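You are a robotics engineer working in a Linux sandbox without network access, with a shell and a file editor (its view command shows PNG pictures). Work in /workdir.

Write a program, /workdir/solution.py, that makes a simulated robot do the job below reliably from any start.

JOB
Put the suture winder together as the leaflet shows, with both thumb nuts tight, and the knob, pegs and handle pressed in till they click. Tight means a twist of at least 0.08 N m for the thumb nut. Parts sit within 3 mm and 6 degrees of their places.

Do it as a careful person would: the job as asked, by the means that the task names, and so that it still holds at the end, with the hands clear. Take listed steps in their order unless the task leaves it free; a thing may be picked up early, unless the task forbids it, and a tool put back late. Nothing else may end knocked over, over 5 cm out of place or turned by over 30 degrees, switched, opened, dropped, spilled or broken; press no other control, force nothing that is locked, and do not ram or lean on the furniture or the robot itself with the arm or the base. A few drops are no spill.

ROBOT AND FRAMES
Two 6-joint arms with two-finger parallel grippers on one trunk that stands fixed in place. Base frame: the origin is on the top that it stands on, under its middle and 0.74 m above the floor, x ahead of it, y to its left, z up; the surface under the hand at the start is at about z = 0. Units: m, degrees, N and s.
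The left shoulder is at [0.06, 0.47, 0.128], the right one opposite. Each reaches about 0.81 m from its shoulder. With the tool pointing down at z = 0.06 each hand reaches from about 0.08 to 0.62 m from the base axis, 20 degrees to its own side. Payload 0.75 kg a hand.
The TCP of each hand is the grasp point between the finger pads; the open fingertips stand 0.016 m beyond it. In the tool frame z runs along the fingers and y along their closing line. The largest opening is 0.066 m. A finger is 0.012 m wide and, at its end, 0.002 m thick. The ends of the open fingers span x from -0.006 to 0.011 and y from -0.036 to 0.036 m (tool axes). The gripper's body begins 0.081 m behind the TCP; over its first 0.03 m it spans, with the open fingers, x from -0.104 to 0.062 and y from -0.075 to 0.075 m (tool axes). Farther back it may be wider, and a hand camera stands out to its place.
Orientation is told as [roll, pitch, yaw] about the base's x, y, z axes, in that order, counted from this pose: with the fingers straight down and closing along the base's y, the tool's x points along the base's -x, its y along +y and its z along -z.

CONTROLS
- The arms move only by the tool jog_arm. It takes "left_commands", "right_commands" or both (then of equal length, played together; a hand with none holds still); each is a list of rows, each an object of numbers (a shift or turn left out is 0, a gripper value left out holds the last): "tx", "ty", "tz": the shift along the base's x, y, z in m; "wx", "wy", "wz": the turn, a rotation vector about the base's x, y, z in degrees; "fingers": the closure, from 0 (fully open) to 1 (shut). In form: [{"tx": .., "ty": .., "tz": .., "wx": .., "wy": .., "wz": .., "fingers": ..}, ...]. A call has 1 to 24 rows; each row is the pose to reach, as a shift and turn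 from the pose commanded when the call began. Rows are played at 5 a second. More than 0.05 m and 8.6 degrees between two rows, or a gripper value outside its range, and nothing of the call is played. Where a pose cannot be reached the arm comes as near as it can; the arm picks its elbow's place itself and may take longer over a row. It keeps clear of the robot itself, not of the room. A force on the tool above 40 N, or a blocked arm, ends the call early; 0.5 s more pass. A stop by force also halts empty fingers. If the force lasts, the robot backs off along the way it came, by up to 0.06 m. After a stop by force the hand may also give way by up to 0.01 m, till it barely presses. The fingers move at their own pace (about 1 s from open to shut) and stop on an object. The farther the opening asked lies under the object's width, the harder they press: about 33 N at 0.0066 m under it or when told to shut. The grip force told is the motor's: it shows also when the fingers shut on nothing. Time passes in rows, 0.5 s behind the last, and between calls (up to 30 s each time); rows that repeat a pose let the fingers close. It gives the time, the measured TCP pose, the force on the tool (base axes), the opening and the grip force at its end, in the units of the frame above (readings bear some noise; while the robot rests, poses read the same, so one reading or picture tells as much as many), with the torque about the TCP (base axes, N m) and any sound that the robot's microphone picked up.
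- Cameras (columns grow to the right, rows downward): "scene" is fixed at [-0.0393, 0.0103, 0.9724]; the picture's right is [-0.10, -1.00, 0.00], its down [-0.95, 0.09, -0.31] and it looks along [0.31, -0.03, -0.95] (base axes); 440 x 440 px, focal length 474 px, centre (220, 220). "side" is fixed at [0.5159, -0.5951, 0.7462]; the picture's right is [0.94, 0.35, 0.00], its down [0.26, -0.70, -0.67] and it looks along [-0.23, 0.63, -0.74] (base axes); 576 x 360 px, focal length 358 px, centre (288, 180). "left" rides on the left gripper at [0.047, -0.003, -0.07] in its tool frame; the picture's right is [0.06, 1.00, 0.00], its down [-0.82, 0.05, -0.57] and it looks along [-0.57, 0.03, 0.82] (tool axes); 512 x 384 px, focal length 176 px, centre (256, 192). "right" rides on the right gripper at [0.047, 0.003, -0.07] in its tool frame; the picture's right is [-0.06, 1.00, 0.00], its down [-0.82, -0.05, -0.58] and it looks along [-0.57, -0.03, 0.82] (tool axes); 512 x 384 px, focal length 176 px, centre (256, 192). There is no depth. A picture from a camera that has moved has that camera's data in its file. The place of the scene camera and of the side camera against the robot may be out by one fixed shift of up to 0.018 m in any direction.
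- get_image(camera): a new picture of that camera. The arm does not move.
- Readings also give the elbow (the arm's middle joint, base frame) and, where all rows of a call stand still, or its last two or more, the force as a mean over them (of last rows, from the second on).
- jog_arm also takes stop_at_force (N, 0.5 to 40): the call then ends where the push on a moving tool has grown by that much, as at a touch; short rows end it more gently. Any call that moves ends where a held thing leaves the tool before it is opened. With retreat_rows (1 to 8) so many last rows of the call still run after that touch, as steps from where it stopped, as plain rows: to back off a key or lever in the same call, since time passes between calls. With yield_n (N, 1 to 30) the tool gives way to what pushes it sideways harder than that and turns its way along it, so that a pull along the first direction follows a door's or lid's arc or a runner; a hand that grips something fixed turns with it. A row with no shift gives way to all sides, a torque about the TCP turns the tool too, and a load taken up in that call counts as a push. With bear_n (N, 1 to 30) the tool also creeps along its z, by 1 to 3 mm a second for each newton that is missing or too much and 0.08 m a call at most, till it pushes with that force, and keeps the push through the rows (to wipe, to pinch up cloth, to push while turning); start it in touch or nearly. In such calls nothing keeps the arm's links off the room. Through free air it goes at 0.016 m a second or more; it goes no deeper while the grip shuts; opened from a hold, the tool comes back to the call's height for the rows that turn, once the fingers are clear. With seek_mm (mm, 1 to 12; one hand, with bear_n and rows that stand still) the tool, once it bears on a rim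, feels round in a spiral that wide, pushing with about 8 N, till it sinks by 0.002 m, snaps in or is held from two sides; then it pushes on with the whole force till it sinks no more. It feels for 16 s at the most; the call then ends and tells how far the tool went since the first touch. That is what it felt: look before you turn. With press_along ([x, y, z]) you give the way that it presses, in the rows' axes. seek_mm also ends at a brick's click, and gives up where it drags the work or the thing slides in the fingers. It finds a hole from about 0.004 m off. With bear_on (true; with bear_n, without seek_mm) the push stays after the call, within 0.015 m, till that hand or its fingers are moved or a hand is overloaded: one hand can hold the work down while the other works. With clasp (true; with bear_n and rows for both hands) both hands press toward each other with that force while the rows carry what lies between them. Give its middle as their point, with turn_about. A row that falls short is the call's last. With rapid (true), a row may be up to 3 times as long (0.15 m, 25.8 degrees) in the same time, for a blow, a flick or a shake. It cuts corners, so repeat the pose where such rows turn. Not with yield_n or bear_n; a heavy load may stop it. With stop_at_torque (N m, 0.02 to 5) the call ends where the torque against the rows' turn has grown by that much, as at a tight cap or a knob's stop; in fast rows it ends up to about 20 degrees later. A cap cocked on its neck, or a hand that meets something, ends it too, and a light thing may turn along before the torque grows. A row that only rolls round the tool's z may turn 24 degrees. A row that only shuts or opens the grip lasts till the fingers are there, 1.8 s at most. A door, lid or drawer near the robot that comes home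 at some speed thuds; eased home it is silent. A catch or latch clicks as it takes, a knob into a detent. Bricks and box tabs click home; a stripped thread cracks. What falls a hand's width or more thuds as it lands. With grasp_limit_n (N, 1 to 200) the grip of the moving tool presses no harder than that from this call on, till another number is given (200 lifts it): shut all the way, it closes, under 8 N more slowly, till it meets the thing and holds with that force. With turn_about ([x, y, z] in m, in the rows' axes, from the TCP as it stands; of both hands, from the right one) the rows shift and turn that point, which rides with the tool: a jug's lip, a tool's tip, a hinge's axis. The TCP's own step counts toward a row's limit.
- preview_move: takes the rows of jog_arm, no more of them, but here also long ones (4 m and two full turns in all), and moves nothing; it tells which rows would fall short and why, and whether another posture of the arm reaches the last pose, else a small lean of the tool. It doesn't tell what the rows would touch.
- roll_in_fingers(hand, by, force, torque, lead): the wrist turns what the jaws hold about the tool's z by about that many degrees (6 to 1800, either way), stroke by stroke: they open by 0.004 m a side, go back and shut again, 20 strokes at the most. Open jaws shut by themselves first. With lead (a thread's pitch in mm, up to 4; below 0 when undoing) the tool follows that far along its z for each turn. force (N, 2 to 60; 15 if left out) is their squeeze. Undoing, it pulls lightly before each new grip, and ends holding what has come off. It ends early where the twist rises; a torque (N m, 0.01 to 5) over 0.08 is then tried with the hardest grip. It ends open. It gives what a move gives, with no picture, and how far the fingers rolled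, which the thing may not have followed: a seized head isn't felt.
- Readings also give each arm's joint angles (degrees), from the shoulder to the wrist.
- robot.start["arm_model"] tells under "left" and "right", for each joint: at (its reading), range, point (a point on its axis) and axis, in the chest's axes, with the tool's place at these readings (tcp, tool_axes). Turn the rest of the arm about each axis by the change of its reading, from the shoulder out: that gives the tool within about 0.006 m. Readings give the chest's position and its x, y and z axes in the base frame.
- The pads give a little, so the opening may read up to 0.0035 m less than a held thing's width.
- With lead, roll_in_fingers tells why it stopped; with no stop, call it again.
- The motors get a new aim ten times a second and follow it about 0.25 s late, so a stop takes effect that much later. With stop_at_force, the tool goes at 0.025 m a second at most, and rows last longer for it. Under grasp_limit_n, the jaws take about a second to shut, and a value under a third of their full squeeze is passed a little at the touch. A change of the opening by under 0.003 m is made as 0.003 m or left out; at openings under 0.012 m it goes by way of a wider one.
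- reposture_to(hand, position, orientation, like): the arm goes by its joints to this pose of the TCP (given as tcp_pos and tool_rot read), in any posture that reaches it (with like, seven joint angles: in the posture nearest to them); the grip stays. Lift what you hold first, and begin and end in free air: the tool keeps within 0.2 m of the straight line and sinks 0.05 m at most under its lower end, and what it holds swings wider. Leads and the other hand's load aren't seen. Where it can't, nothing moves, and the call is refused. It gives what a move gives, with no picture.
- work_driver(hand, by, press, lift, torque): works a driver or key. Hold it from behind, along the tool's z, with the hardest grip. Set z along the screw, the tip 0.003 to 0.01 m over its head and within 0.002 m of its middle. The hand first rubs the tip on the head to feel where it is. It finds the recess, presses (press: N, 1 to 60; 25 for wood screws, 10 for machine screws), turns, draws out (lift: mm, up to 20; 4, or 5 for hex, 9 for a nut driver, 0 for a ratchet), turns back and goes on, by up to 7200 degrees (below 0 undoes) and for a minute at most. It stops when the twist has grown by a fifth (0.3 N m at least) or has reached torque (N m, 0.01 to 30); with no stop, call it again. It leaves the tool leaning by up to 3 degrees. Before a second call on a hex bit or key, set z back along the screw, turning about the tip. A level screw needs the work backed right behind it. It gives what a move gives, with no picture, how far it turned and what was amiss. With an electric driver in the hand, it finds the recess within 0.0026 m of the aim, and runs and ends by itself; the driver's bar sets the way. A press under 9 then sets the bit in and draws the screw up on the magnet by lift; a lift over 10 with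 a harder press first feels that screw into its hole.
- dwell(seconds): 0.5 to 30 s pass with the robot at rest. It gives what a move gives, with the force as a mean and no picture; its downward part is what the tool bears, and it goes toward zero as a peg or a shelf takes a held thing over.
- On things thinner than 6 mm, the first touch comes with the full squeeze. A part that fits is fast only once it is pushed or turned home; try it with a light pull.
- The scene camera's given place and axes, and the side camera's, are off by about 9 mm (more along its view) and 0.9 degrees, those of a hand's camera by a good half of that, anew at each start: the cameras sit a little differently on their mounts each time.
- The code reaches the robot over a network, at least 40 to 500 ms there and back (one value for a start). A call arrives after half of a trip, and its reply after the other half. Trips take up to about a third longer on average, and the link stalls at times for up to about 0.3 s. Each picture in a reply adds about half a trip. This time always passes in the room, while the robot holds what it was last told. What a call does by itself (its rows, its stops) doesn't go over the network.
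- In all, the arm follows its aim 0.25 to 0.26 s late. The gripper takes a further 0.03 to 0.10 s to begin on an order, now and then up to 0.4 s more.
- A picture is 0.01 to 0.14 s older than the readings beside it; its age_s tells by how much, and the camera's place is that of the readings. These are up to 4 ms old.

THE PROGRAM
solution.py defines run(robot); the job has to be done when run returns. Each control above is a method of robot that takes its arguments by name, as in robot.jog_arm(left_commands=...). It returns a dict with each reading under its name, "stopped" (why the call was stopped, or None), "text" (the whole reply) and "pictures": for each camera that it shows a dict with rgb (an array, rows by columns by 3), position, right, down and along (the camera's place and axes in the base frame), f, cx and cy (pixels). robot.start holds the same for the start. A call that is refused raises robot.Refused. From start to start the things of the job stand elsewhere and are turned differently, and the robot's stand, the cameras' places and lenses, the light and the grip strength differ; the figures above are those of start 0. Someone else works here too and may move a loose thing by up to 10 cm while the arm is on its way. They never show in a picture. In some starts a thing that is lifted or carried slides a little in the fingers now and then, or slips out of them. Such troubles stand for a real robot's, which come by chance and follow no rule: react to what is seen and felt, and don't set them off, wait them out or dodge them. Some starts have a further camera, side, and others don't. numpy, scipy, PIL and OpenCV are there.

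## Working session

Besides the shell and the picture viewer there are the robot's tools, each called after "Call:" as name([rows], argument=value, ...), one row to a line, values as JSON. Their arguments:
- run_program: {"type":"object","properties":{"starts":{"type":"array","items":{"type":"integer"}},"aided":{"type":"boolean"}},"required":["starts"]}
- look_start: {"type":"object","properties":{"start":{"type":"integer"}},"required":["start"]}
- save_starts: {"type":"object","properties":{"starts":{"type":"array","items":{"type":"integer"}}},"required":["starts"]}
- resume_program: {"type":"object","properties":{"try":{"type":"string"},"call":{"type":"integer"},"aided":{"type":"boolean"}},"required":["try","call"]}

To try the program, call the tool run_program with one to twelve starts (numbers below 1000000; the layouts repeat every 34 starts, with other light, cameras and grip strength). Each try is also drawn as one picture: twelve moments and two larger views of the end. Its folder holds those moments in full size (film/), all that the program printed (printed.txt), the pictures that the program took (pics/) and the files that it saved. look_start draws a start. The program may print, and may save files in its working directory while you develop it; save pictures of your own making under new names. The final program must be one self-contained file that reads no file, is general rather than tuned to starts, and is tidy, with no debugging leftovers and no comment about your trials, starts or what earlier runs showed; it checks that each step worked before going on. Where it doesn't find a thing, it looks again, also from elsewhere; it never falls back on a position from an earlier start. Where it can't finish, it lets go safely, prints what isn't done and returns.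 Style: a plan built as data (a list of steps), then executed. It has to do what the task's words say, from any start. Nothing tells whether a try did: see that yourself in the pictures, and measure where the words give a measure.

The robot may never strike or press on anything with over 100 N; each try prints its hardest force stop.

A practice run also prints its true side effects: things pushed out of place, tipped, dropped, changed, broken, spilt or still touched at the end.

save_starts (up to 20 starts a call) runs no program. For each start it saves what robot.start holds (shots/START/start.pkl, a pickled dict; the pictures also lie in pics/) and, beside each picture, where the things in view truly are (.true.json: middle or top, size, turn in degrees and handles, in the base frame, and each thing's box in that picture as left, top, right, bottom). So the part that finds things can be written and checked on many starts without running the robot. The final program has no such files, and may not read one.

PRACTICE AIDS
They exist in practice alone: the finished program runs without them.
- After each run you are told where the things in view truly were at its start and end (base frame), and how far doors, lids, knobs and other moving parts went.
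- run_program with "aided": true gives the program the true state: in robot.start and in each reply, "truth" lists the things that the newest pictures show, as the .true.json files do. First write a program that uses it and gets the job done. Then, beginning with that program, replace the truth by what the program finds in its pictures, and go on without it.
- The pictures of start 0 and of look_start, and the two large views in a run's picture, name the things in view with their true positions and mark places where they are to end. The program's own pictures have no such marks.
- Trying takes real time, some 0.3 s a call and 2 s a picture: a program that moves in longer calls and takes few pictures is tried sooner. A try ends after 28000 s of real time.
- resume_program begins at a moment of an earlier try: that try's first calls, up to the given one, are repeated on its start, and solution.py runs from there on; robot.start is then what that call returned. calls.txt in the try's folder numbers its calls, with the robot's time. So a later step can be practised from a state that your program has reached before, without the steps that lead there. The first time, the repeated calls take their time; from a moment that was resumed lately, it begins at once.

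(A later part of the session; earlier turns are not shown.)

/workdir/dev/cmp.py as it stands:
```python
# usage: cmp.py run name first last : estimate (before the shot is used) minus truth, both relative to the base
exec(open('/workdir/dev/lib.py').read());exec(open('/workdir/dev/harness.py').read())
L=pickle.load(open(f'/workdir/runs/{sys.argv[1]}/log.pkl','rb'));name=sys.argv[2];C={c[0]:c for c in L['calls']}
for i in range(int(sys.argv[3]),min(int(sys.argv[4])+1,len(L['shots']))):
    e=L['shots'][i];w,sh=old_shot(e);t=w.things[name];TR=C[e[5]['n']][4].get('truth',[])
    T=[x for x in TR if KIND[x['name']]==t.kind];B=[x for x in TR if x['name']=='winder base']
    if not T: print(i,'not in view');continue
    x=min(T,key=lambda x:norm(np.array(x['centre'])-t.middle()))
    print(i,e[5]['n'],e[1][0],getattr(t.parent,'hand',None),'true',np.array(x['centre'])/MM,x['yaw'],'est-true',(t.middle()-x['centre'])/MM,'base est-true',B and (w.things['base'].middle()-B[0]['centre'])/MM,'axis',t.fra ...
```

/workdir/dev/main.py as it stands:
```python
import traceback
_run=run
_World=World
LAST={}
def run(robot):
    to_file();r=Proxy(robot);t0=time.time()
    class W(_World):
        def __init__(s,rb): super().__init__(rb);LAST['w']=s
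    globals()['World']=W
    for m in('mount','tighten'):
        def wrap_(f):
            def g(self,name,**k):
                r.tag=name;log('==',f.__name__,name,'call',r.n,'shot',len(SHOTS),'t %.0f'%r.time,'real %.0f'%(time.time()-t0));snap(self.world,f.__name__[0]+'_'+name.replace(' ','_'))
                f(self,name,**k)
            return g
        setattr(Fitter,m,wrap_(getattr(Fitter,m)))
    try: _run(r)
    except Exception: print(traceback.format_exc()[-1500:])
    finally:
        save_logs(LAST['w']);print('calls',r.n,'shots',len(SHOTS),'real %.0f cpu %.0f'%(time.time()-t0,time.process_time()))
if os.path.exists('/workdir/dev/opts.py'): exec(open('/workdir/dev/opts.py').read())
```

```bash
cd /workdir && sed -n '/== tighten/,$p' runs/024_start3/dev.txt | cut -c1-200 | grep -v "^None"; python3 dev/cmp.py 024_start3 "first peg" 64 88 | cut -c1-120
```

```text
== tighten first nut call 134 shot 41 t 229 real 114
   screwing 0.36 right -160.0 160.0
   reach 0.96 ['base', 'rest']
   reach 0.93 ['base', 'rest']
(array([ 29.74, -37.64,  59.22]), 8.0) (array([ 28.69, -37.48,  32.22]), 95.0)
   back [ 30.06 -34.58  71.97] q6 -156.9 lag -0.64 F [4.5 9.2 1.4] T [-0.16, 0.17, -0.02] op 32.4  240.8
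   shut [ 29.4  -34.45  68.93] q6 -157.0 lag -0.11 F [-0.5 -2.1  0.3] T [0.19, 0.08, -0.03] op 20.6  244.4
   rolled [ 28.82 -35.2   68.52] q6 162.1 lag 0.74 F [-0.2  0.7 -0.3] T [-0.1, 0.25, 0.02] op 20.6  249.5
(array([ 29.74, -37.63,  58.22]), 48.0) (array([ 28.69, -37.48,  32.22]), 95.0)
   back [ 29.11 -35.42  69.32] q6 -157.0 lag -0.69 F [-2.8 -6.  -2.5] T [0.05, -0.03, -0.01] op 32.5  254.8
   shut [ 30.26 -35.82  67.45] q6 -157.5 lag -0.15 F [-1.6 -3.5  0.3] T [0.25, -0.03, -0.02] op 20.6  256.8
   rolled [ 30.28 -35.72  66.93] q6 161.8 lag 0.51 F [0.8 2.2 0.3] T [-0.16, 0.16, 0.01] op 20.6  262.6
(array([ 29.74, -37.63,  57.22]), 91.0) (array([ 28.69, -37.48,  32.22]), 95.0)
   back [ 30.38 -35.72  67.63] q6 -156.9 lag -0.67 F [-1.1  0.4 -0.8] T [-0.18, 0.03, 0.01] op 31.6  268.2
   shut [ 30.19 -35.71  67.52] q6 -157.3 lag 0.40 F [-2.4 -3.7  1.1] T [0.15, -0.23, 0.03] op 20.7  269.1
   rolled [ 30.47 -35.73  66.95] q6 162.3 lag 0.81 F [-1.9 -2.5 -0.5] T [0.11, -0.01, 0.01] op 20.7  274.2
(array([ 29.74, -37.63,  56.22]), 133.0) (array([ 28.69, -37.48,  32.22]), 95.0)
   back [ 30.62 -36.14  66.86] q6 -157.1 lag -0.74 F [-1.4 -3.7 -2.4] T [0.16, -0.09, -0.01] op 31.6  280.3
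   shut [ 29.84 -35.18  69.31] q6 -157.5 lag -0.10 F [5.2 8.  3.9] T [-0.27, 0.17, 0.03] op 20.7  282.4
   rolled [ 29.61 -35.56  68.41] q6 161.6 lag 0.79 F [-1.5 -1.   0.1] T [-0.07, 0.14, 0.01] op 20.7  287.4
(array([ 29.74, -37.63,  56.22]), 176.0) (array([ 28.69, -37.48,  32.22]), 95.0)
   back [ 29.48 -35.85  69.11] q6 -157.1 lag -0.52 F [-2.9 -4.8 -2.8] T [0.13, -0.13, 0.0] op 31.6  293.3
   shut [ 29.64 -34.96  68.75] q6 -157.5 lag -0.01 F [ 1.2  3.7 -0.8] T [-0.16, 0.03, -0.02] op 20.8  295.4
   rolled [ 29.51 -35.35  68.33] q6 161.9 lag 0.61 F [3.3 5.3 0. ] T [-0.21, 0.31, 0.04] op 20.8  300.4
(array([ 29.73, -37.63,  55.22]), -143.0) (array([ 28.69, -37.48,  32.22]), 95.0)
   back [ 29.8  -35.48  68.23] q6 -157.0 lag -0.71 F [-0.9 -1.4 -2.2] T [-0.02, 0.12, -0.01] op 31.8  305.8
   shut [ 29.65 -34.77  68.35] q6 -157.3 lag 0.29 F [6.6 8.8 2.7] T [-0.21, 0.13, 0.09] op 20.8  306.8
   rolled [ 29.28 -35.54  68.05] q6 162.4 lag 0.61 F [0.4 0.4 0. ] T [-0.16, 0.23, 0.02] op 20.8  311.8
(array([ 29.73, -37.62,  54.22]), -103.0) (array([ 28.69, -37.48,  32.22]), 95.0)
   back [ 29.78 -35.68  67.74] q6 -156.9 lag -0.60 F [-0.2  0.4 -1. ] T [0.04, 0.07, 0.0] op 31.8  317.2
   shut [ 30.02 -35.2   67.84] q6 -157.3 lag 0.33 F [-1.3 -2.8 -0.2] T [0.13, -0.28, 0.04] op 20.7  318.1
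   rolled [ 30.08 -35.5   67.36] q6 138.2 lag 0.23 F [ 2.5  4.5 -0.8] T [0.02, 0.14, 0.09] op 20.6  324.1
stopped in row 5 (right hand): the torque grew by the amount asked; the commanded pose is now the measured one
     more [ 30.08 -35.5   67.36] q6 138.4 lag 0.48 F [4.  4.6 0.6] T [-0.09, 0.32, 0.1] op 20.6  325.6
     more [ 30.08 -35.5   67.36] q6 138.7 lag 0.59 F [3.9 8.3 1.7] T [-0.28, 0.13, 0.14] op 20.6  326.4
     more [ 30.07 -35.5   67.38] q6 139.3 lag 0.35 F [2.4 4.1 0.4] T [0.1, 0.23, 0.1] op 20.6  327.1
     more [ 30.08 -35.5   67.36] q6 139.4 lag 0.64 F [-1.  -2.1  0.2] T [0.05, -0.11, 0.08] op 20.6  327.9
     more [ 30.08 -35.5   67.46] q6 139.9 lag 0.50 F [-1.1 -0.4  0.1] T [0.14, 0.04, 0.14] op 20.6  328.6
     more [ 30.08 -35.5   67.46] q6 140.4 lag 0.41 F [-0.7 -1.5 -0.3] T [0.14, 0.15, 0.07] op 20.6  329.4
     more [ 30.08 -35.5   67.46] q6 140.5 lag 0.71 F [-0.6 -2.8  0.2] T [0.23, 0.08, 0.11] op 20.6  330.1
     more [ 30.08 -35.5   67.46] q6 141.1 lag 0.51 F [-1.7 -1.9  0.5] T [0.28, 0.07, 0.09] op 20.6  330.9
(array([ 29.73, -37.62,  53.22]), -18.0) (array([ 28.69, -37.48,  32.22]), 95.0)
Done: tighten the first nut.
== mount handle call 216 shot 51 t 335 real 165
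find handle 1 [(1.81,[388,-361,7])]
  twins [1.51, 1.23]
find handle 1 [(1.93,[389,-361,7])]
  twins [1.63, 1.23]
   plan 6.14 right detour
   reach 0.98 []
   reach 0.98 []
   closed 14.5 33.1
   in hand 0.99 [ 0.96 -0.15  0.97  0.07  2.74  0.49] []
   put down 3.01
   in hand 0.98 [ 1.09 -0.13  0.91  0.08  3.16  0.47] ['base', 'block']
find handle 1 [(1.93,[369,-234,8])]
  twins [1.63, 1.29]
   plan 2.29 right 
   reach 0.88 ['base', 'block']
   reach 0.9 ['base', 'block']
   closed 14.5 32.4
   in hand 0.94 [ 0.68 -0.1  -1.97  0.14 -0.64 -0.26] ['base', 'block']
   in hand ((0.8), (0.8)) [ 0.27  0.03 -1.32  0.08 -1.26 -0.02] ['base', 'rest']
   in hand ((0.85), (0.83)) [ 0.07  0.13 -1.03  0.03 -1.5   0.19] ['base', 'rest']
   feed short 10.3 off 1.0 F [1. 2. 6.] op 14.5 
   feed short 9.9 off 1.4 F [2. 1. 6.] op 14.5 
   >> time: 416.0 | the right tool went since the first touch: [0.0002, -0.0001, -0.0009] | heard: snap | stopped in row 2 (right hand): it sank and bears again, or is held from two sides; the command
   seek short 0.5 off 3.3 F [-1. -1. -1.] op 14.5 
   seated? [-0.06  4.35] 1.12
Done: mount the handle.
== mount first peg call 262 shot 65 t 420 real 223
find first peg 1 [(0.95,[233,-227,38]),(0.94,[236,-230,38]),(0.34,[256,-268,37])]
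find first peg 1 [(1.15,[239,-233,38]),(0.35,[263,-277,37]),(0.3,[229,-221,38])]
   plan 0.37 right 
   reach ((0.83), (0.83)) ['base', 'block']
   reach ((0.76), (0.77)) ['base', 'block']
   closed 5.6 32.8
   in hand ((0.41), (0.44)) [-0.77  0.   -1.07  0.    0.    0.  ] ['base', 'block']
   in hand ((0.56), (0.59)) [-0.67  0.23 -0.94 -0.37 -0.03  0.  ] ['base', 'rest']
   in hand ((0.49), (0.52)) [-0.67  0.23 -0.94 -0.36 -0.03  0.  ] ['base', 'rest']
   feed short 11.9 off 2.1 F [1. 4. 8.] op 5.6 
   feed short 11.7 off 2.3 F [-1.  1. 12.] op 5.6 
   >> time: 467.0 | the right tool went since the first touch: [-0.0004, -0.0001, -0.0095] | stopped in row 2 (right hand): it sank and bears again, or is held from two sides; the commanded pose is no
   seek short 2.9 off 1.9 F [-4. -7. -3.] op 5.6 
   press 4 1 short 2.7 off 2.2 F [1. 2. 1.] op 5.6 
   press 8 1 short 2.6 off 2.2 F [5. 7. 4.] op 5.6 
   press 12 1 short 2.6 off 2.2 F [4. 9. 6.] op 5.6 
   press 16 1 short 2.5 off 2.3 F [-0. -2.  4.] op 5.6 
   press 20 1 short 2.5 off 2.4 F [ 7. 10. 12.] op 5.6 
   press 24 1 short 2.3 off 2.5 F [ 6.  9. 11.] op 5.6 
   press 28 1 short 2.3 off 2.6 F [ 5.  9. 12.] op 5.6 
   press 32 1 short 2.3 off 2.9 F [ 5. 10. 13.] op 5.6 
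   press 36 1 short 2.1 off 3.1 F [ 7. 12. 17.] op 5.6 
   press 40 1 short 2.0 off 3.0 F [-1. -0. 12.] op 5.6 
   seated? [2.39 2.82] 0.55
find first peg 1 [(1.36,[315,-50,53])]
   reach ((0.33), (0.39)) ['base', 'block']
   reach ((0.39), (0.44)) ['base', 'block']
   closed 5.6 33.1
   press 4 1 short 2.4 off 4.4 F [0. 0. 5.] op 5.6 
   press 8 1 short 1.9 off 4.5 F [ 5.  6. 11.] op 5.6 
   press 12 1 short 1.9 off 4.7 F [-3. -5.  5.] op 5.6 
   press 16 1 short 1.9 off 4.6 F [ 1.  2. 10.] op 5.6 
   press 20 1 short 1.5 off 4.8 F [-3. -4. 10.] op 5.6 
   press 24 1 short 1.3 off 4.8 F [ 2.  3. 13.] op 5.6 
   press 28 2 short -2.9 off 5.3 F [-2. -2.  8.] op 5.6 
   seated? [-2.36  4.59] 0.78
Done: mount the first peg.
== mount second peg call 326 shot 79 t 513 real 273
find second peg 1 [(1.22,[218,-197,38]),(1.2,[218,-194,38]),(0.41,[241,-237,38])]
find second peg 1 [(1.24,[218,-198,38]),(1.24,[219,-194,38]),(0.42,[234,-234,38])]
   plan 0.45 right 
   reach ((0.68), (0.39)) ['base', 'block']
   reach ((0.77), (0.72)) ['base', 'block']
   closed 5.6 32.9
   in hand ((0.54), (0.5)) [-0.63 -0.24 -0.07  0.38 -0.42  0.  ] ['base', 'block']
   in hand ((0.52), (0.55)) [-0.69 -0.17  0.05  0.27 -0.36  0.  ] ['base', 'rest']
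   in hand ((0.53), (0.54)) [-0.74 -0.1   0.14  0.15 -0.3   0.  ] ['base', 'rest']
   feed short 13.9 off 0.8 F [ 7. 13. -0.] op 5.6 
   feed short 8.2 off 0.6 F [-4. -5.  4.] op 5.6 
   feed short 4.0 off 0.6 F [ 4.  9. 13.] op 5.6 
   feed short 4.1 off 0.4 F [ -8. -16.   5.] op 5.6 
   press 4 2 short 3.9 off 0.1 F [ -8. -16.   6.] op 5.6 
   press 8 2 short 3.9 off 0.2 F [ -9. -17.   8.] op 5.6 
   press 12 3 short 0.4 off 0.4 F [ 2.  4. 10.] op 5.6 
   seated? [-0.26  0.12] 0.18
Done: mount the second peg.
calls 360 shots 88 real 301 cpu 53
64 262 r None true [ 237. -231.   38.] -63.0 est-true [ 3.62 -2.43 -0.15] base est-true [ 2.54 -0.15 -0.36] axis [ 0. -0
65 264 r None true [ 237. -231.   38.] -63.0 est-true [ 3.58 -2.4  -0.15] base est-true [ 2.5  -0.18 -0.36] axis [ 0. -0
66 266 r None true [ 237. -231.   38.] -63.0 est-true [-4.22  3.94 -0.47] base est-true [ 2.5  -0.18 -0.36] axis [ 0. -0
67 268 r None true [ 237. -231.   38.] -63.0 est-true [-4.22  3.94 -0.47] base est-true [ 2.49 -0.19 -0.36] axis [ 0. -0
68 272 r None true [ 237. -231.   38.] -63.0 est-true [ 2.66 -1.82 -0.47] base est-true [ 2.48 -0.19 -0.36] axis [ 0. -0
69 274 r None true [ 237. -231.   38.] -63.0 est-true [ 2.74 -1.44 -0.49] base est-true [ 2.47 -0.24 -0.36] axis [ 0. -0
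70 278 r right true [ 237. -231.   71.] -63.0 est-true [ 2.4  -1.5   0.06] base est-true [ 2.46 -0.26 -0.36] axis [ 0. -
71 281 r right true [315. -54.  74.] 95.0 est-true [ 1.16 -0.53 -0.38] base est-true [ 2.41 -0.29 -0.35] axis [0.01 0.01
72 283 r right true [316. -53.  68.] 95.0 est-true [ 1.35 -0.68 -0.42] base est-true [ 2.4  -0.27 -0.34] axis [ 0. -0.  
73 304 r None true [314. -52.  57.] 100.0 est-true [ 1.   -0.28 -4.7 ] base est-true [ 2.4  -0.25 -0.34] axis [-0.   -0.
74 306 r None true [314. -52.  57.] 100.0 est-true [ 2.29  0.55 -4.32] base est-true [ 2.37 -0.25 -0.34] axis [ 0.01 -0.
75 308 r None true [314. -52.  57.] 100.0 est-true [ 2.29  0.55 -4.32] base est-true [ 2.36 -0.25 -0.34] axis [ 0.01 -0.
76 311 r None true [314. -52.  57.] 100.0 est-true [ 1.69  1.09 -4.32] base est-true [ 2.36 -0.25 -0.34] axis [ 0.01 -0.
77 313 r None true [314. -52.  57.] 100.0 est-true [ 1.69  1.08 -4.32] base est-true [ 2.36 -0.25 -0.34] axis [ 0.01 -0.
78 326 r None true [310. -52.  52.] 98.0 est-true [ 2.1   0.25 -4.55] base est-true [ 2.36 -0.25 -0.34] axis [ 0.02 -0.0
79 328 r None true [310. -52.  52.] 98.0 est-true [ 6.5  -1.64 -1.68] base est-true [ 2.37 -0.25 -0.34] axis [ 0.   -0.0
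80 330 r None true [310. -52.  52.] 98.0 est-true [ 6.5  -1.64 -1.68] base est-true [ 2.37 -0.25 -0.34] axis [ 0.   -0.0
81 332 r None true [310. -52.  52.] 98.0 est-true [ 2.12 -1.57 -1.6 ] base est-true [ 2.37 -0.25 -0.34] axis [ 0.   -0.0
82 335 r None true [310. -52.  52.] 98.0 est-true [ 2.12 -1.57 -1.6 ] base est-true [ 2.37 -0.25 -0.34] axis [ 0.   -0.0
83 337 r None true [310. -52.  52.] 98.0 est-true [ 2.1  -1.61 -1.58] base est-true [ 2.34 -0.29 -0.32] axis [ 0.   -0.0
84 341 r None true [310. -52.  52.] 98.0 est-true [ 2.09 -1.61 -1.57] base est-true [ 2.33 -0.29 -0.31] axis [ 0.   -0.0
85 343 r None true [310. -52.  52.] 98.0 est-true [ 2.1  -1.61 -1.56] base est-true [ 2.33 -0.3  -0.3 ] axis [ 0.   -0.0
86 345 r None true [310. -52.  52.] 98.0 est-true [ 2.24 -1.6  -1.48] base est-true [ 2.32 -0.3  -0.3 ] axis [ 0.   -0.0
87 359 r None true [309. -53.  52.] 97.0 est-true [ 3.1  -0.56 -1.44] base est-true [ 2.33 -0.28 -0.3 ] axis [ 0.   -0.0
```

```bash
cd /workdir; ls; wc -l src/*.py dev/*.py; cat dev/opts.py; cat solution.py
```

```text
dev
pics
runs
shots
solution.py
src
start0
tmp
tools
    30 src/a2_paint.py
   131 src/a_geom.py
   175 src/b_shape.py
   192 src/c_vision.py
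   124 src/d_parts.py
   121 src/e_kin.py
   106 src/f_belief.py
   224 src/g_arm.py
   299 src/h2_find.py
   118 src/h3_eyes.py
   228 src/h_world.py
   112 src/i_grip.py
   435 src/j_skill.py
    46 src/k_plan.py
    49 dev/base0.py
    10 dev/calls.py
     9 dev/cmp.py
    49 dev/exp1.py
    19 dev/fake.py
    88 dev/geo.py
    89 dev/harness.py
    33 dev/lib.py
    21 dev/main.py
     2 dev/opts.py
    14 dev/replay.py
    10 dev/show.py
  2734 total
PLAN=[p for p in PLAN if p[1] in('winding wheel','first nut','first peg','second peg','crank wheel','handle')]
TRIES=3
exec(open('/workdir/dev/lib.py').read()); exec(open('/workdir/dev/harness.py').read())
exec(open('/workdir/dev/main.py').read())
```

```bash
cd /workdir; cat src/a_geom.py src/a2_paint.py src/b_shape.py src/d_parts.py
```

```text
"""Assembles the suture winder with two soft arms, guided by the hand cameras."""
import functools
import itertools
from dataclasses import dataclass

import cv2
import numpy as np
from scipy.spatial import ConvexHull, cKDTree
from scipy.spatial.distance import cdist
from scipy.spatial.transform import Rotation

MM = 1e-3
DEG = np.pi / 180
EX, EY, EZ = np.eye(3)


# ---------------------------------------------------------------- rigid motions

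def turn(vector):
    """Rotation matrix of a rotation vector (radians)."""
    return cv2.Rodrigues(np.asarray(vector, float).reshape(3, 1))[0]


def turn_vector(rotation):
    return Rotation.from_matrix(rotation).as_rotvec()


def about(axis, angle):
    """Rotation matrices about a coordinate axis (0, 1 or 2), for one angle or an array of them."""
    out = np.zeros(np.shape(angle) + (3, 3))
    i, j = (axis + 1) % 3, (axis + 2) % 3
    out[..., axis, axis] = 1
    out[..., i, i] = out[..., j, j] = np.cos(angle)
    out[..., j, i] = np.sin(angle)
    out[..., i, j] = -np.sin(angle)
    return out


def rx(angle):
    return about(0, angle)


def ry(angle):
    return about(1, angle)


def rz(angle):
    return about(2, angle)


def pose(position=(0, 0, 0), rotation=np.eye(3)):
    out = np.zeros(np.broadcast_shapes(np.shape(position)[:-1], np.shape(rotation)[:-2]) + (4, 4))
    out[..., :3, :3], out[..., :3, 3], out[..., 3, 3] = rotation, position, 1
    return out


def at_mm(x, y, z, rotation=np.eye(3)):
    return pose(np.array([x, y, z]) * MM, rotation)


def inverse(frame):
    return pose(-frame[:3, :3].T @ frame[:3, 3], frame[:3, :3].T)


def carry(frame, points):
    if frame.ndim > 2:
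        return points @ frame[..., :3, :3].swapaxes(-1, -2) + frame[..., None, :3, 3]
    return np.asarray(points) @ frame[:3, :3].T + frame[:3, 3]


def nudged(frame, six):
    """The frame shifted by six[:3] and turned about its own origin by six[3:]."""
    return pose(frame[:3, 3] + six[:3], turn(six[3:]) @ frame[:3, :3])


def difference(frame, reference):
    """The shift and turn that nudge reference into frame."""
    return np.r_[frame[:3, 3] - reference[:3, 3], turn_vector(frame[:3, :3] @ reference[:3, :3].T)]


def shifted(frame, shift):
    return pose(frame[..., :3, 3] + shift, frame[..., :3, :3])


def norm(vector):
    return float(np.linalg.norm(vector))


def norm_of(vectors):
    return np.linalg.norm(vectors, axis=-1)


def unit(vector):
    return np.asarray(vector, float) / max(norm(vector), 1e-12)


def wrap(angle):
    return (angle + np.pi) % (2 * np.pi) - np.pi


def heading(vector):
    return float(np.arctan2(vector[1], vector[0]))


def angle_between(a, b):
    return float(np.arctan2(norm(np.cross(a, b)), np.dot(a, b)))


def align(a, b):
    """The least rotation that takes direction a to direction b."""
    axis = np.cross(a, b)
    if norm(axis) < 1e-9:
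        axis = np.cross(a, EX if abs(a[0]) < 0.9 * norm(a) else EY)
    return turn(unit(axis) * angle_between(a, b))




def crossing(vector):
    """The matrix that takes the cross product with a vector."""
    return np.cross(np.eye(3), vector)


def both(rotation):
    """Turns the shift and the turn of a nudge alike."""
    return np.kron(np.eye(2), rotation)


def spread_of(shift, tilt):
    """Covariance of a nudge from its spreads in mm and degrees, each one number or one for each axis."""
    return np.diag(np.r_[np.broadcast_to(shift, 3) * MM, np.broadcast_to(tilt, 3) * DEG] ** 2)


# ---------------------------------------------------------------- paints

# Mean and spread of (log brightness, log red/green, log blue/green), with the table's colour as the reference.
TABLE_COLOUR = np.array([140.0, 172.0, 155.0])
PAINTS = {
    "any": ((4.9, -0.05, 0.0), (0.5, 0.5, 0.5)),
    "mask": ((3.7, -0.04, -0.03), (0.4, 0.1, 0.1)),
    "finger": ((3.7, -0.06, -0.04), (0.33, 0.08, 0.08)),
    "table": ((4.9, -0.19, -0.1), (0.33, 0.05, 0.05)),
    "blue": ((4.35, -0.15, 0.3), (0.3, 0.07, 0.09)),
    "navy": ((3.95, -0.22, 0.35), (0.35, 0.09, 0.1)),
    "white": ((5.1, 0.0, -0.01), (0.3, 0.045, 0.05)),
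    "paper": ((5.0, 0.0, -0.02), (0.35, 0.05, 0.06)),
    "red": ((4.25, 0.88, -0.12), (0.35, 0.2, 0.11)),
    "brass": ((4.25, 0.18, -0.9), (0.33, 0.12, 0.24)),
    "yellow": ((4.25, 0.0, -1.15), (0.42, 0.07, 0.28)),
    "wood": ((4.65, 0.22, -0.33), (0.33, 0.06, 0.08)),
    "black": ((3.85, -0.02, -0.04), (0.38, 0.1, 0.13)),
    "steel": ((4.7, -0.03, -0.07), (0.42, 0.13, 0.16)),
    "print": ((4.75, -0.02, -0.05), (0.3, 0.07, 0.07)),
    "white hole": ((4.1, 0.02, -0.03), (0.4, 0.06, 0.07)),
    "red hole": ((3.1, 0.95, -0.05), (0.35, 0.22, 0.12)),
    "brass hole": ((3.4, 0.08, -0.92), (0.27, 0.13, 0.2)),
    "wood hole": ((3.6, 0.28, -0.42), (0.42, 0.09, 0.12)),
    "navy hole": ((3.3, -0.2, 0.2), (0.4, 0.12, 0.18)),
}
PAINT = {name: number for number, name in enumerate(PAINTS)}
PAINT_MEAN, PAINT_SPREAD = np.array(list(PAINTS.values())).swapaxes(0, 1)
# ---------------------------------------------------------------- solids and their outlines

LINE, CIRCLE, FLANK = range(3)


def hull(paint, points):
    """Convex solid through points (mm)."""
    return [("hull", paint, np.array(points, float) * MM)]


def box(paint, xs, ys, zs, rounding=0.0):
    corners = []
    for signs in itertools.product((0, 1), repeat=3):
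        corner = np.array([span[s] for span, s in zip((xs, ys, zs), signs)], float)
        inward = rounding * (1 - 2 * np.array(signs))
        ways = np.vstack([np.eye(3), (1 - np.eye(3)) / np.sqrt(2)])
        corners += list(corner + inward * (1 - ways)) if rounding else [corner]
    return hull(paint, corners)


def lathe(paint, profile, at=(0, 0, 0), axis=EZ):
    """Stack of cones through a profile of (radius, height) in mm."""
    at, axis = np.array(at, float), np.array(axis, float)
    return [("cone", paint, ((at + h0 * axis) * MM, axis, (h1 - h0) * MM, r0 * MM, r1 * MM))
            for (r0, h0), (r1, h1) in zip(profile, profile[1:]) if h1 > h0]


def disc(paint, radius, at, axis=EZ):
    """A round patch on a face, such as the mouth of a hole."""
    return lathe(paint, [(radius, 0), (radius, 0.03)], at, axis)


class Shape:
    """A union of convex solids that can be hit by rays and can list the edges a camera may see."""

    def __init__(self, solids):
        self.solids = solids
        planes, starts, hull_paints, cones, cone_paints, edges, extent = [], [], [], [], [], [], []
        for kind, paint, data in solids:
            paint = PAINT[paint]
            if kind == "hull":
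                mesh = ConvexHull(data)
                starts.append(len(planes))
                planes += list(np.unique(mesh.equations.round(7), axis=0))
                hull_paints.append(paint)
                extent += list(data)
                edges += [(LINE, paint, 0, 0, *data[a], *data[b], *EX, *EY) for a, b in self.creases(mesh)]
                continue
            foot, axis, length, r0, r1 = data
            head = foot + axis * length
            across = unit(np.cross(axis, EY if abs(axis[1]) < 0.9 else EX))
            frame = (*across, *np.cross(axis, across))
            cones.append((*foot, *axis, length, r0, (r1 - r0) / length))
            cone_paints.append(paint)
            extent += [end + s * r * np.sqrt(1 - axis.clip(-1, 1) ** 2) for end, r in ((foot, r0), (head, r1))
                       for s in (-1, 1)]
            edges.append((CIRCLE, paint, r1, r1, *head, *head, *frame))
            if length > 0.2 * MM:
                edges.append((CIRCLE, paint, r0, r0, *foot, *foot, *frame))
                edges += [(FLANK + side, paint, r0, r1, *foot, *head, *frame) for side in (0, 1)]
        self.planes, self.starts = np.array(planes, np.float32), starts
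        self.cones = np.array(cones)
        self.paints = np.array(hull_paints + cone_paints)
        edges = np.array(edges)
        self.edges = edges[np.sort(np.unique(edges.round(7), axis=0, return_index=True)[1])]
        self.low, self.high = np.min(extent, 0), np.max(extent, 0)
        self.middle, self.radius = (self.low + self.high) / 2, norm(self.high - self.low) / 2

    @staticmethod
    def creases(mesh):
        found = set()
        for face, corners in enumerate(mesh.simplices):
            for k, other in enumerate(mesh.neighbors[face]):
                if mesh.equations[face, :3] @ mesh.equations[other, :3] < 0.998:
                    found.add(tuple(sorted(np.delete(corners, k))))
        return sorted(found)

    @functools.cache
    def skin(self, spacing):
        """Points on the solids' faces, about `spacing` apart, and the paint of each."""
        points, paints = [], []
        for kind, paint, data in self.solids:
            if kind == "hull":
                found = []
                for a, b, c in data[ConvexHull(data).simplices]:
                    count = int(max(norm(a - b), norm(b - c), norm(c - a)) / spacing) + 2
                    u, v = np.mgrid[:count, :count].reshape(2, -1, 1) / (count - 1)
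                    found.append((a + u * (b - a) + v * (c - a))[(u + v)[:, 0] < 1.001])
            else:
                foot, axis, length, r0, r1 = data
                corners, found = np.array([(0, 0), (r0, 0), (r1, length), (0, length)]), []
                for a, b in zip(corners, corners[1:]):
                    for radius, height in np.linspace(a, b, int(norm(b - a) / spacing) + 2):
                        angles = np.linspace(0, 2 * np.pi, int(2 * np.pi * radius / spacing) + 2)
                        ring = rz(angles) @ [radius, 0, height]
                        found.append(foot + ring @ align(EZ, axis).T)
            points.append(np.vstack(found))
            paints += [PAINT[paint]] * len(points[-1])
        points = np.vstack(points)
        distinct = np.unique((points / (0.75 * spacing)).round(), axis=0, return_index=True)[1]
        return points[distinct], np.array(paints)[distinct]

    def hit(self, origin, rays):
        """Depth and paint where each ray from origin first meets the shape (depth inf for a miss)."""
        depths = []
        with np.errstate(all="ignore"):
            if self.starts:
                slope = rays.astype(np.float32) @ self.planes[:, :3].T
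                cross = -(self.planes[:, :3] @ origin.astype(np.float32) + self.planes[:, 3]) / slope
                enter = np.maximum.reduceat(np.where(slope < 0, cross, 0), self.starts, axis=1)
                leave = np.minimum.reduceat(np.where(slope >= 0, cross, np.inf), self.starts, axis=1)
                depths.append(np.where((enter < leave) & (enter > 0), enter, np.inf))
            if len(self.cones):
                start, axis = origin - self.cones[:, :3], self.cones[:, 3:6]
                length, r0, taper = self.cones[:, 6:].T
                height, climb = (start * axis).sum(1), rays @ axis.T
                radius, growth = r0 + taper * height, taper * climb
                a = (rays ** 2).sum(1)[:, None] - climb ** 2 - growth ** 2
                b = rays @ start.T - height * climb - radius * growth
                c = (start ** 2).sum(1) - height ** 2 - radius ** 2
                root = np.sqrt(b * b - a * c)
                first, second = (-b - root) / a, (-b + root) / a
                low, high = -height / climb, (length - height) / climb
                enter = np.maximum(np.minimum(low, high), np.where((a > 0) | (growth > 0), first, -np.inf))
                leave = np.minimum(np.maximum(low, high), np.where((a > 0) | (growth < 0), second, np.inf))
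                depths.append(np.where((enter < leave) & (enter > 0), enter, np.inf))
        depths = np.hstack(depths)
        nearest = depths.argmin(1)
        return depths[np.arange(len(rays)), nearest], self.paints[nearest]

    def sample(self, eye, step):
        """Edge number, angle and run of points about `step` radians apart as seen from eye."""
        kind, r0, r1 = self.edges[:, 0], self.edges[:, 2], self.edges[:, 3]
        foot, head, across, beside = np.split(self.edges[:, 4:], 4, axis=1)
        run, to_eye = head - foot, eye - foot
        length = np.linalg.norm(run, axis=1) + 1e-12
        along = (to_eye * run).sum(1) / length
        distance = np.linalg.norm(to_eye - run * (along / length).clip(0, 1)[:, None], axis=1)
        u, v = (to_eye * across).sum(1), (to_eye * beside).sum(1)
        grazing = (r0 + (r1 - r0) / length * along) / (np.hypot(u, v) + 1e-12)
        flank = np.arctan2(v, u) + np.where(kind == FLANK, 1, -1) * np.arccos(grazing.clip(-1, 1))
        count = np.where(kind == CIRCLE, np.maximum(12, 2 * np.pi * r0 / (step * distance)),
                         np.minimum(length / (step * distance) + 0.5, 70)).astype(int)
        count[(kind >= FLANK) & (abs(grazing) >= 1)] = 0
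        edge = np.repeat(np.arange(len(count)), count)
        share = (np.arange(len(edge)) - np.repeat(np.cumsum(count) - count, count) + 0.5) / count[edge]
        return edge, np.where(kind[edge] == CIRCLE, 2 * np.pi * share, flank[edge]), share

    def points(self, edge, angle, share):
        """Places and tangents of sampled edge points."""
        rows = self.edges[edge]
        r0, r1 = rows[:, 2:3], rows[:, 3:4]
        foot, head, across, beside = np.split(rows[:, 4:], 4, axis=1)
        cos, sin, share = np.cos(angle)[:, None], np.sin(angle)[:, None], share[:, None]
        radial = cos * across + sin * beside
        tangent = np.where(rows[:, :1] == CIRCLE, cos * beside - sin * across, head - foot + (r1 - r0) * radial)
        return foot + share * (head - foot) + (r0 + share * (r1 - r0)) * radial, tangent


class Balls:
    """Balls (x, y, z, radius) that hide whatever is behind them."""

    middle, radius = np.zeros(3), np.inf

    def __init__(self, balls):
        self.balls = balls

    def hit(self, origin, rays):
        middles, squares = self.balls[:, :3] - origin, (rays ** 2).sum(1)[:, None]
        along = rays @ middles.T
        inside = along ** 2 - squares * ((middles ** 2).sum(1) - self.balls[:, 3] ** 2)
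        depth = np.where((inside > 0) & (along > 0), along / squares, np.inf).min(1)
        return depth, np.full(len(rays), PAINT["mask"])




# ---------------------------------------------------------------- what the things look like (mm)

PLATE_TOP = 14.2
STUDS = ((30.3, -35.1), (92.85, 11.75))
POST = (-88.0, -58.3)
CHEEKS = (-88.0, 25.0, 67.0)
CHEEK_FACE = 18.6
BLOCK_HOLES = (-45.0, 0.0, 45.0)
PEG_CIRCLE, HANDLE_CIRCLE = 29.0, 26.0


def base_solids():
    x, y, z = CHEEKS
    solids = box("blue", (-145, 145), (-82.5, 82.5), (0, PLATE_TOP), 3)
    solids += box("white", (-35.1, 55.5), (49.9, 66.2), (PLATE_TOP, PLATE_TOP + 0.2))
    for stud in STUDS:
        solids += lathe("brass", [(9, PLATE_TOP), (9, 18)], (*stud, 0))
        solids += lathe("steel", [(3.95, 18), (3.95, 45.6), (3, 45.6), (3, 56.7), (2, 57.7)], (*stud, 0))
    solids += lathe("navy", [(7, PLATE_TOP), (7, 52)], (*POST, 0)) + disc("white", 7, (*POST, 52))
    solids += lathe("steel", [(2.9, 52), (2.9, 77), (1.9, 78)], (*POST, 0))
    for side in (-1, 1):
        faces = (x + side * 12.45, x + side * CHEEK_FACE)
        solids += hull("navy", [(face, y + end * half, height) for face in faces for end in (-1, 1)
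                                for half, height in ((20, PLATE_TOP), (20, 70), (11, 80))])
        solids += disc("navy hole", 4.4, (faces[0], y, z), -side * EX)
        solids += disc("navy hole", 4.4, (faces[1], y, z), side * EX)
        solids += box("black", (x - 12.45, x + 12.45), sorted((y + side * 25.5, y + side * 32.8)), (PLATE_TOP, 23.2))
    return solids


def rest_solids():
    solids = box("wood", (-85, 85), (-85, 85), (0, 9.8), 1.5) + box("wood", (-3, 1), (-62.5, -37.5), (9.8, 18))
    for side in (-1, 1):
        solids += box("wood", sorted((side * 12.8, side * 20.2)), (0, 80), (9.8, 33.8))
        for xs, y, top in (((-61, -43), -50, 17.2), ((40, 57), -49.5, 15)):
            solids += box("wood", xs, sorted((y + side * 10.8, y + side * 14.9)), (9.8, top))
    return solids


def block_solids():
    corners = [(sx * x, sy * y, z) for x, y in ((67.5, 17), (66.6, 19.1), (64.5, 20))
               for sx in (-1, 1) for sy in (-1, 1) for z in (0, 18)]
    return hull("wood", corners) + [solid for x in BLOCK_HOLES for solid in disc("wood hole", 4.3, (x, 0, 18))]


def leaflet_solids():
    """A tent card with three dark pictures; the rest of its print is masked."""
    def patch(paint, corners, proud):
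        return hull(paint, [(x, 0.578 * z - 97 - proud + y, z) for x, z in corners for y in (0, 1)])

    def oblong(xs, zs):
        return list(itertools.product(xs, zs))

    return (patch("paper", oblong((-210, 210), (2, 265)), 0)
            + hull("mask", [(x, y, z) for x in (-205, 205) for y, z in ((-85, 0), (96, 0), (58, 258))])
            + patch("mask", oblong((-202, 202), (80, 261)), 0.3) + patch("mask", oblong((-135, -60), (28, 80)), 0.9)
            + patch("blue", [(-195, 187), (-180, 206), (-103, 193), (-112, 171)], 0.6)
            + patch("blue", [(-163, 37), (-138, 60), (-37, 43), (-54, 19)], 0.6)
            + patch("blue", oblong((41, 162), (15, 73)), 0.6) + patch("mask", oblong((95, 158), (17, 64)), 0.9))


def reel_solids():
    solids = lathe("yellow", [(38.6, 3), (38.6, 18)])
    for side in (-1, 1):
        middle, axis = np.array([0, 0, 10.5]), side * EZ
        solids += lathe("black", [(43.6, 7.5), (44.4, 8.3), (44.4, 9.65), (43.6, 10.45)], middle, axis)
        solids += disc("print", 38.4, middle + 10.45 * axis, axis) + disc("mask", 13, middle + 10.48 * axis, axis)
    return solids


def bored(paint, radius, height):
    return disc(paint, radius, (0, 0, height)) + disc(paint, radius, (0, 0, 0), -EZ)


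def wheel_solids(paint, radius, holes, hole_radius):
    solids = lathe(paint, [(radius - 1, 0), (radius, 1), (radius, 12), (radius - 1, 13), (13, 13), (13, 27), (12, 28)])
    for x in holes:
        solids += disc(paint + " hole", hole_radius, (x, 0, 13))
    return solids + bored(paint + " hole", 4.1, 28)


# A part's z is its axis: it goes into its place with the end at z = 0 first.
SHAPES = {name: Shape(solids) for name, solids in {
    "table": box("table", (-800, 1000), (-900, 900), (-10, 0)),
    "base": base_solids(),
    "rest": rest_solids(),
    "block": block_solids(),
    "leaflet": leaflet_solids(),
    "reel": reel_solids(),
    "axle": (lathe("steel", [(1.5, 0), (3.9, 3), (3.9, 53)])
             + lathe("black", [(11.3, 53), (12, 53.7), (12, 68.3), (11.3, 69)])),
    "knob": lathe("red", [(11.3, 0), (12, 0.7), (12, 15.7), (9.7, 18)]) + disc("red hole", 4.2, (0, 0, 0), -EZ),
    "roller": (lathe("white", [(11.5, 0), (12, 0.5), (12, 6.5), (10, 10), (12, 13.5), (12, 19.5), (11.5, 20)])
               + bored("white hole", 3.25, 20)),
    "winding wheel": wheel_solids("white", 41, (-PEG_CIRCLE, PEG_CIRCLE), 3.75),
    "crank wheel": wheel_solids("red", 35.5, (HANDLE_CIRCLE,), 3.25) + lathe("black", [(36, 2.5), (36, 10.5)]),
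    "nut": lathe("brass", [(10.2, 0), (11, 0.8), (11, 11.2), (10.2, 12)]) + bored("any", 3.1, 12),
    "peg": lathe("steel", [(2.9, 0), (3.5, 0.6), (3.5, 61.4), (2.9, 62)]),
    "handle": (lathe("steel", [(2.4, 0), (3, 0.6), (3, 11.5)])
               + lathe("black", [(5.8, 11.5), (7.6, 16), (7.6, 42.3), (5.9, 44)])),
}.items()}


# ---------------------------------------------------------------- the gripper (tool axes)

FULL_OPENING = 0.066
FINGERTIP = np.array([3.0, 0, 16.0]) * MM


def finger_solids(side, opening=0.0):
    """One finger: its sharp end, and a mask for the rest."""
    tip = [(x, y, 16) for x in (-1.9, 8) for y in (0.16, 1.95)]
    waist = [(x, y, -25.9) for x in (-16.9, 16.4) for y in (4.25, 20.3)]
    root = [(x, y, -24) for x in (-17.5, 17) for y in (3, 21)]
    root += [(x, y, z) for x, z in ((-32, -60), (28.5, -42), (30.5, -72)) for y in (6, 26)]
    return [solid for paint, points in (("finger", tip + waist), ("mask", root))
            for solid in hull(paint, np.add(points, (0, opening / 2 / MM, 0)) * (1, side, 1))]


@functools.lru_cache(64)
def fingers_at(opening):
    return Shape(finger_solids(1, opening) + finger_solids(-1, opening))
```

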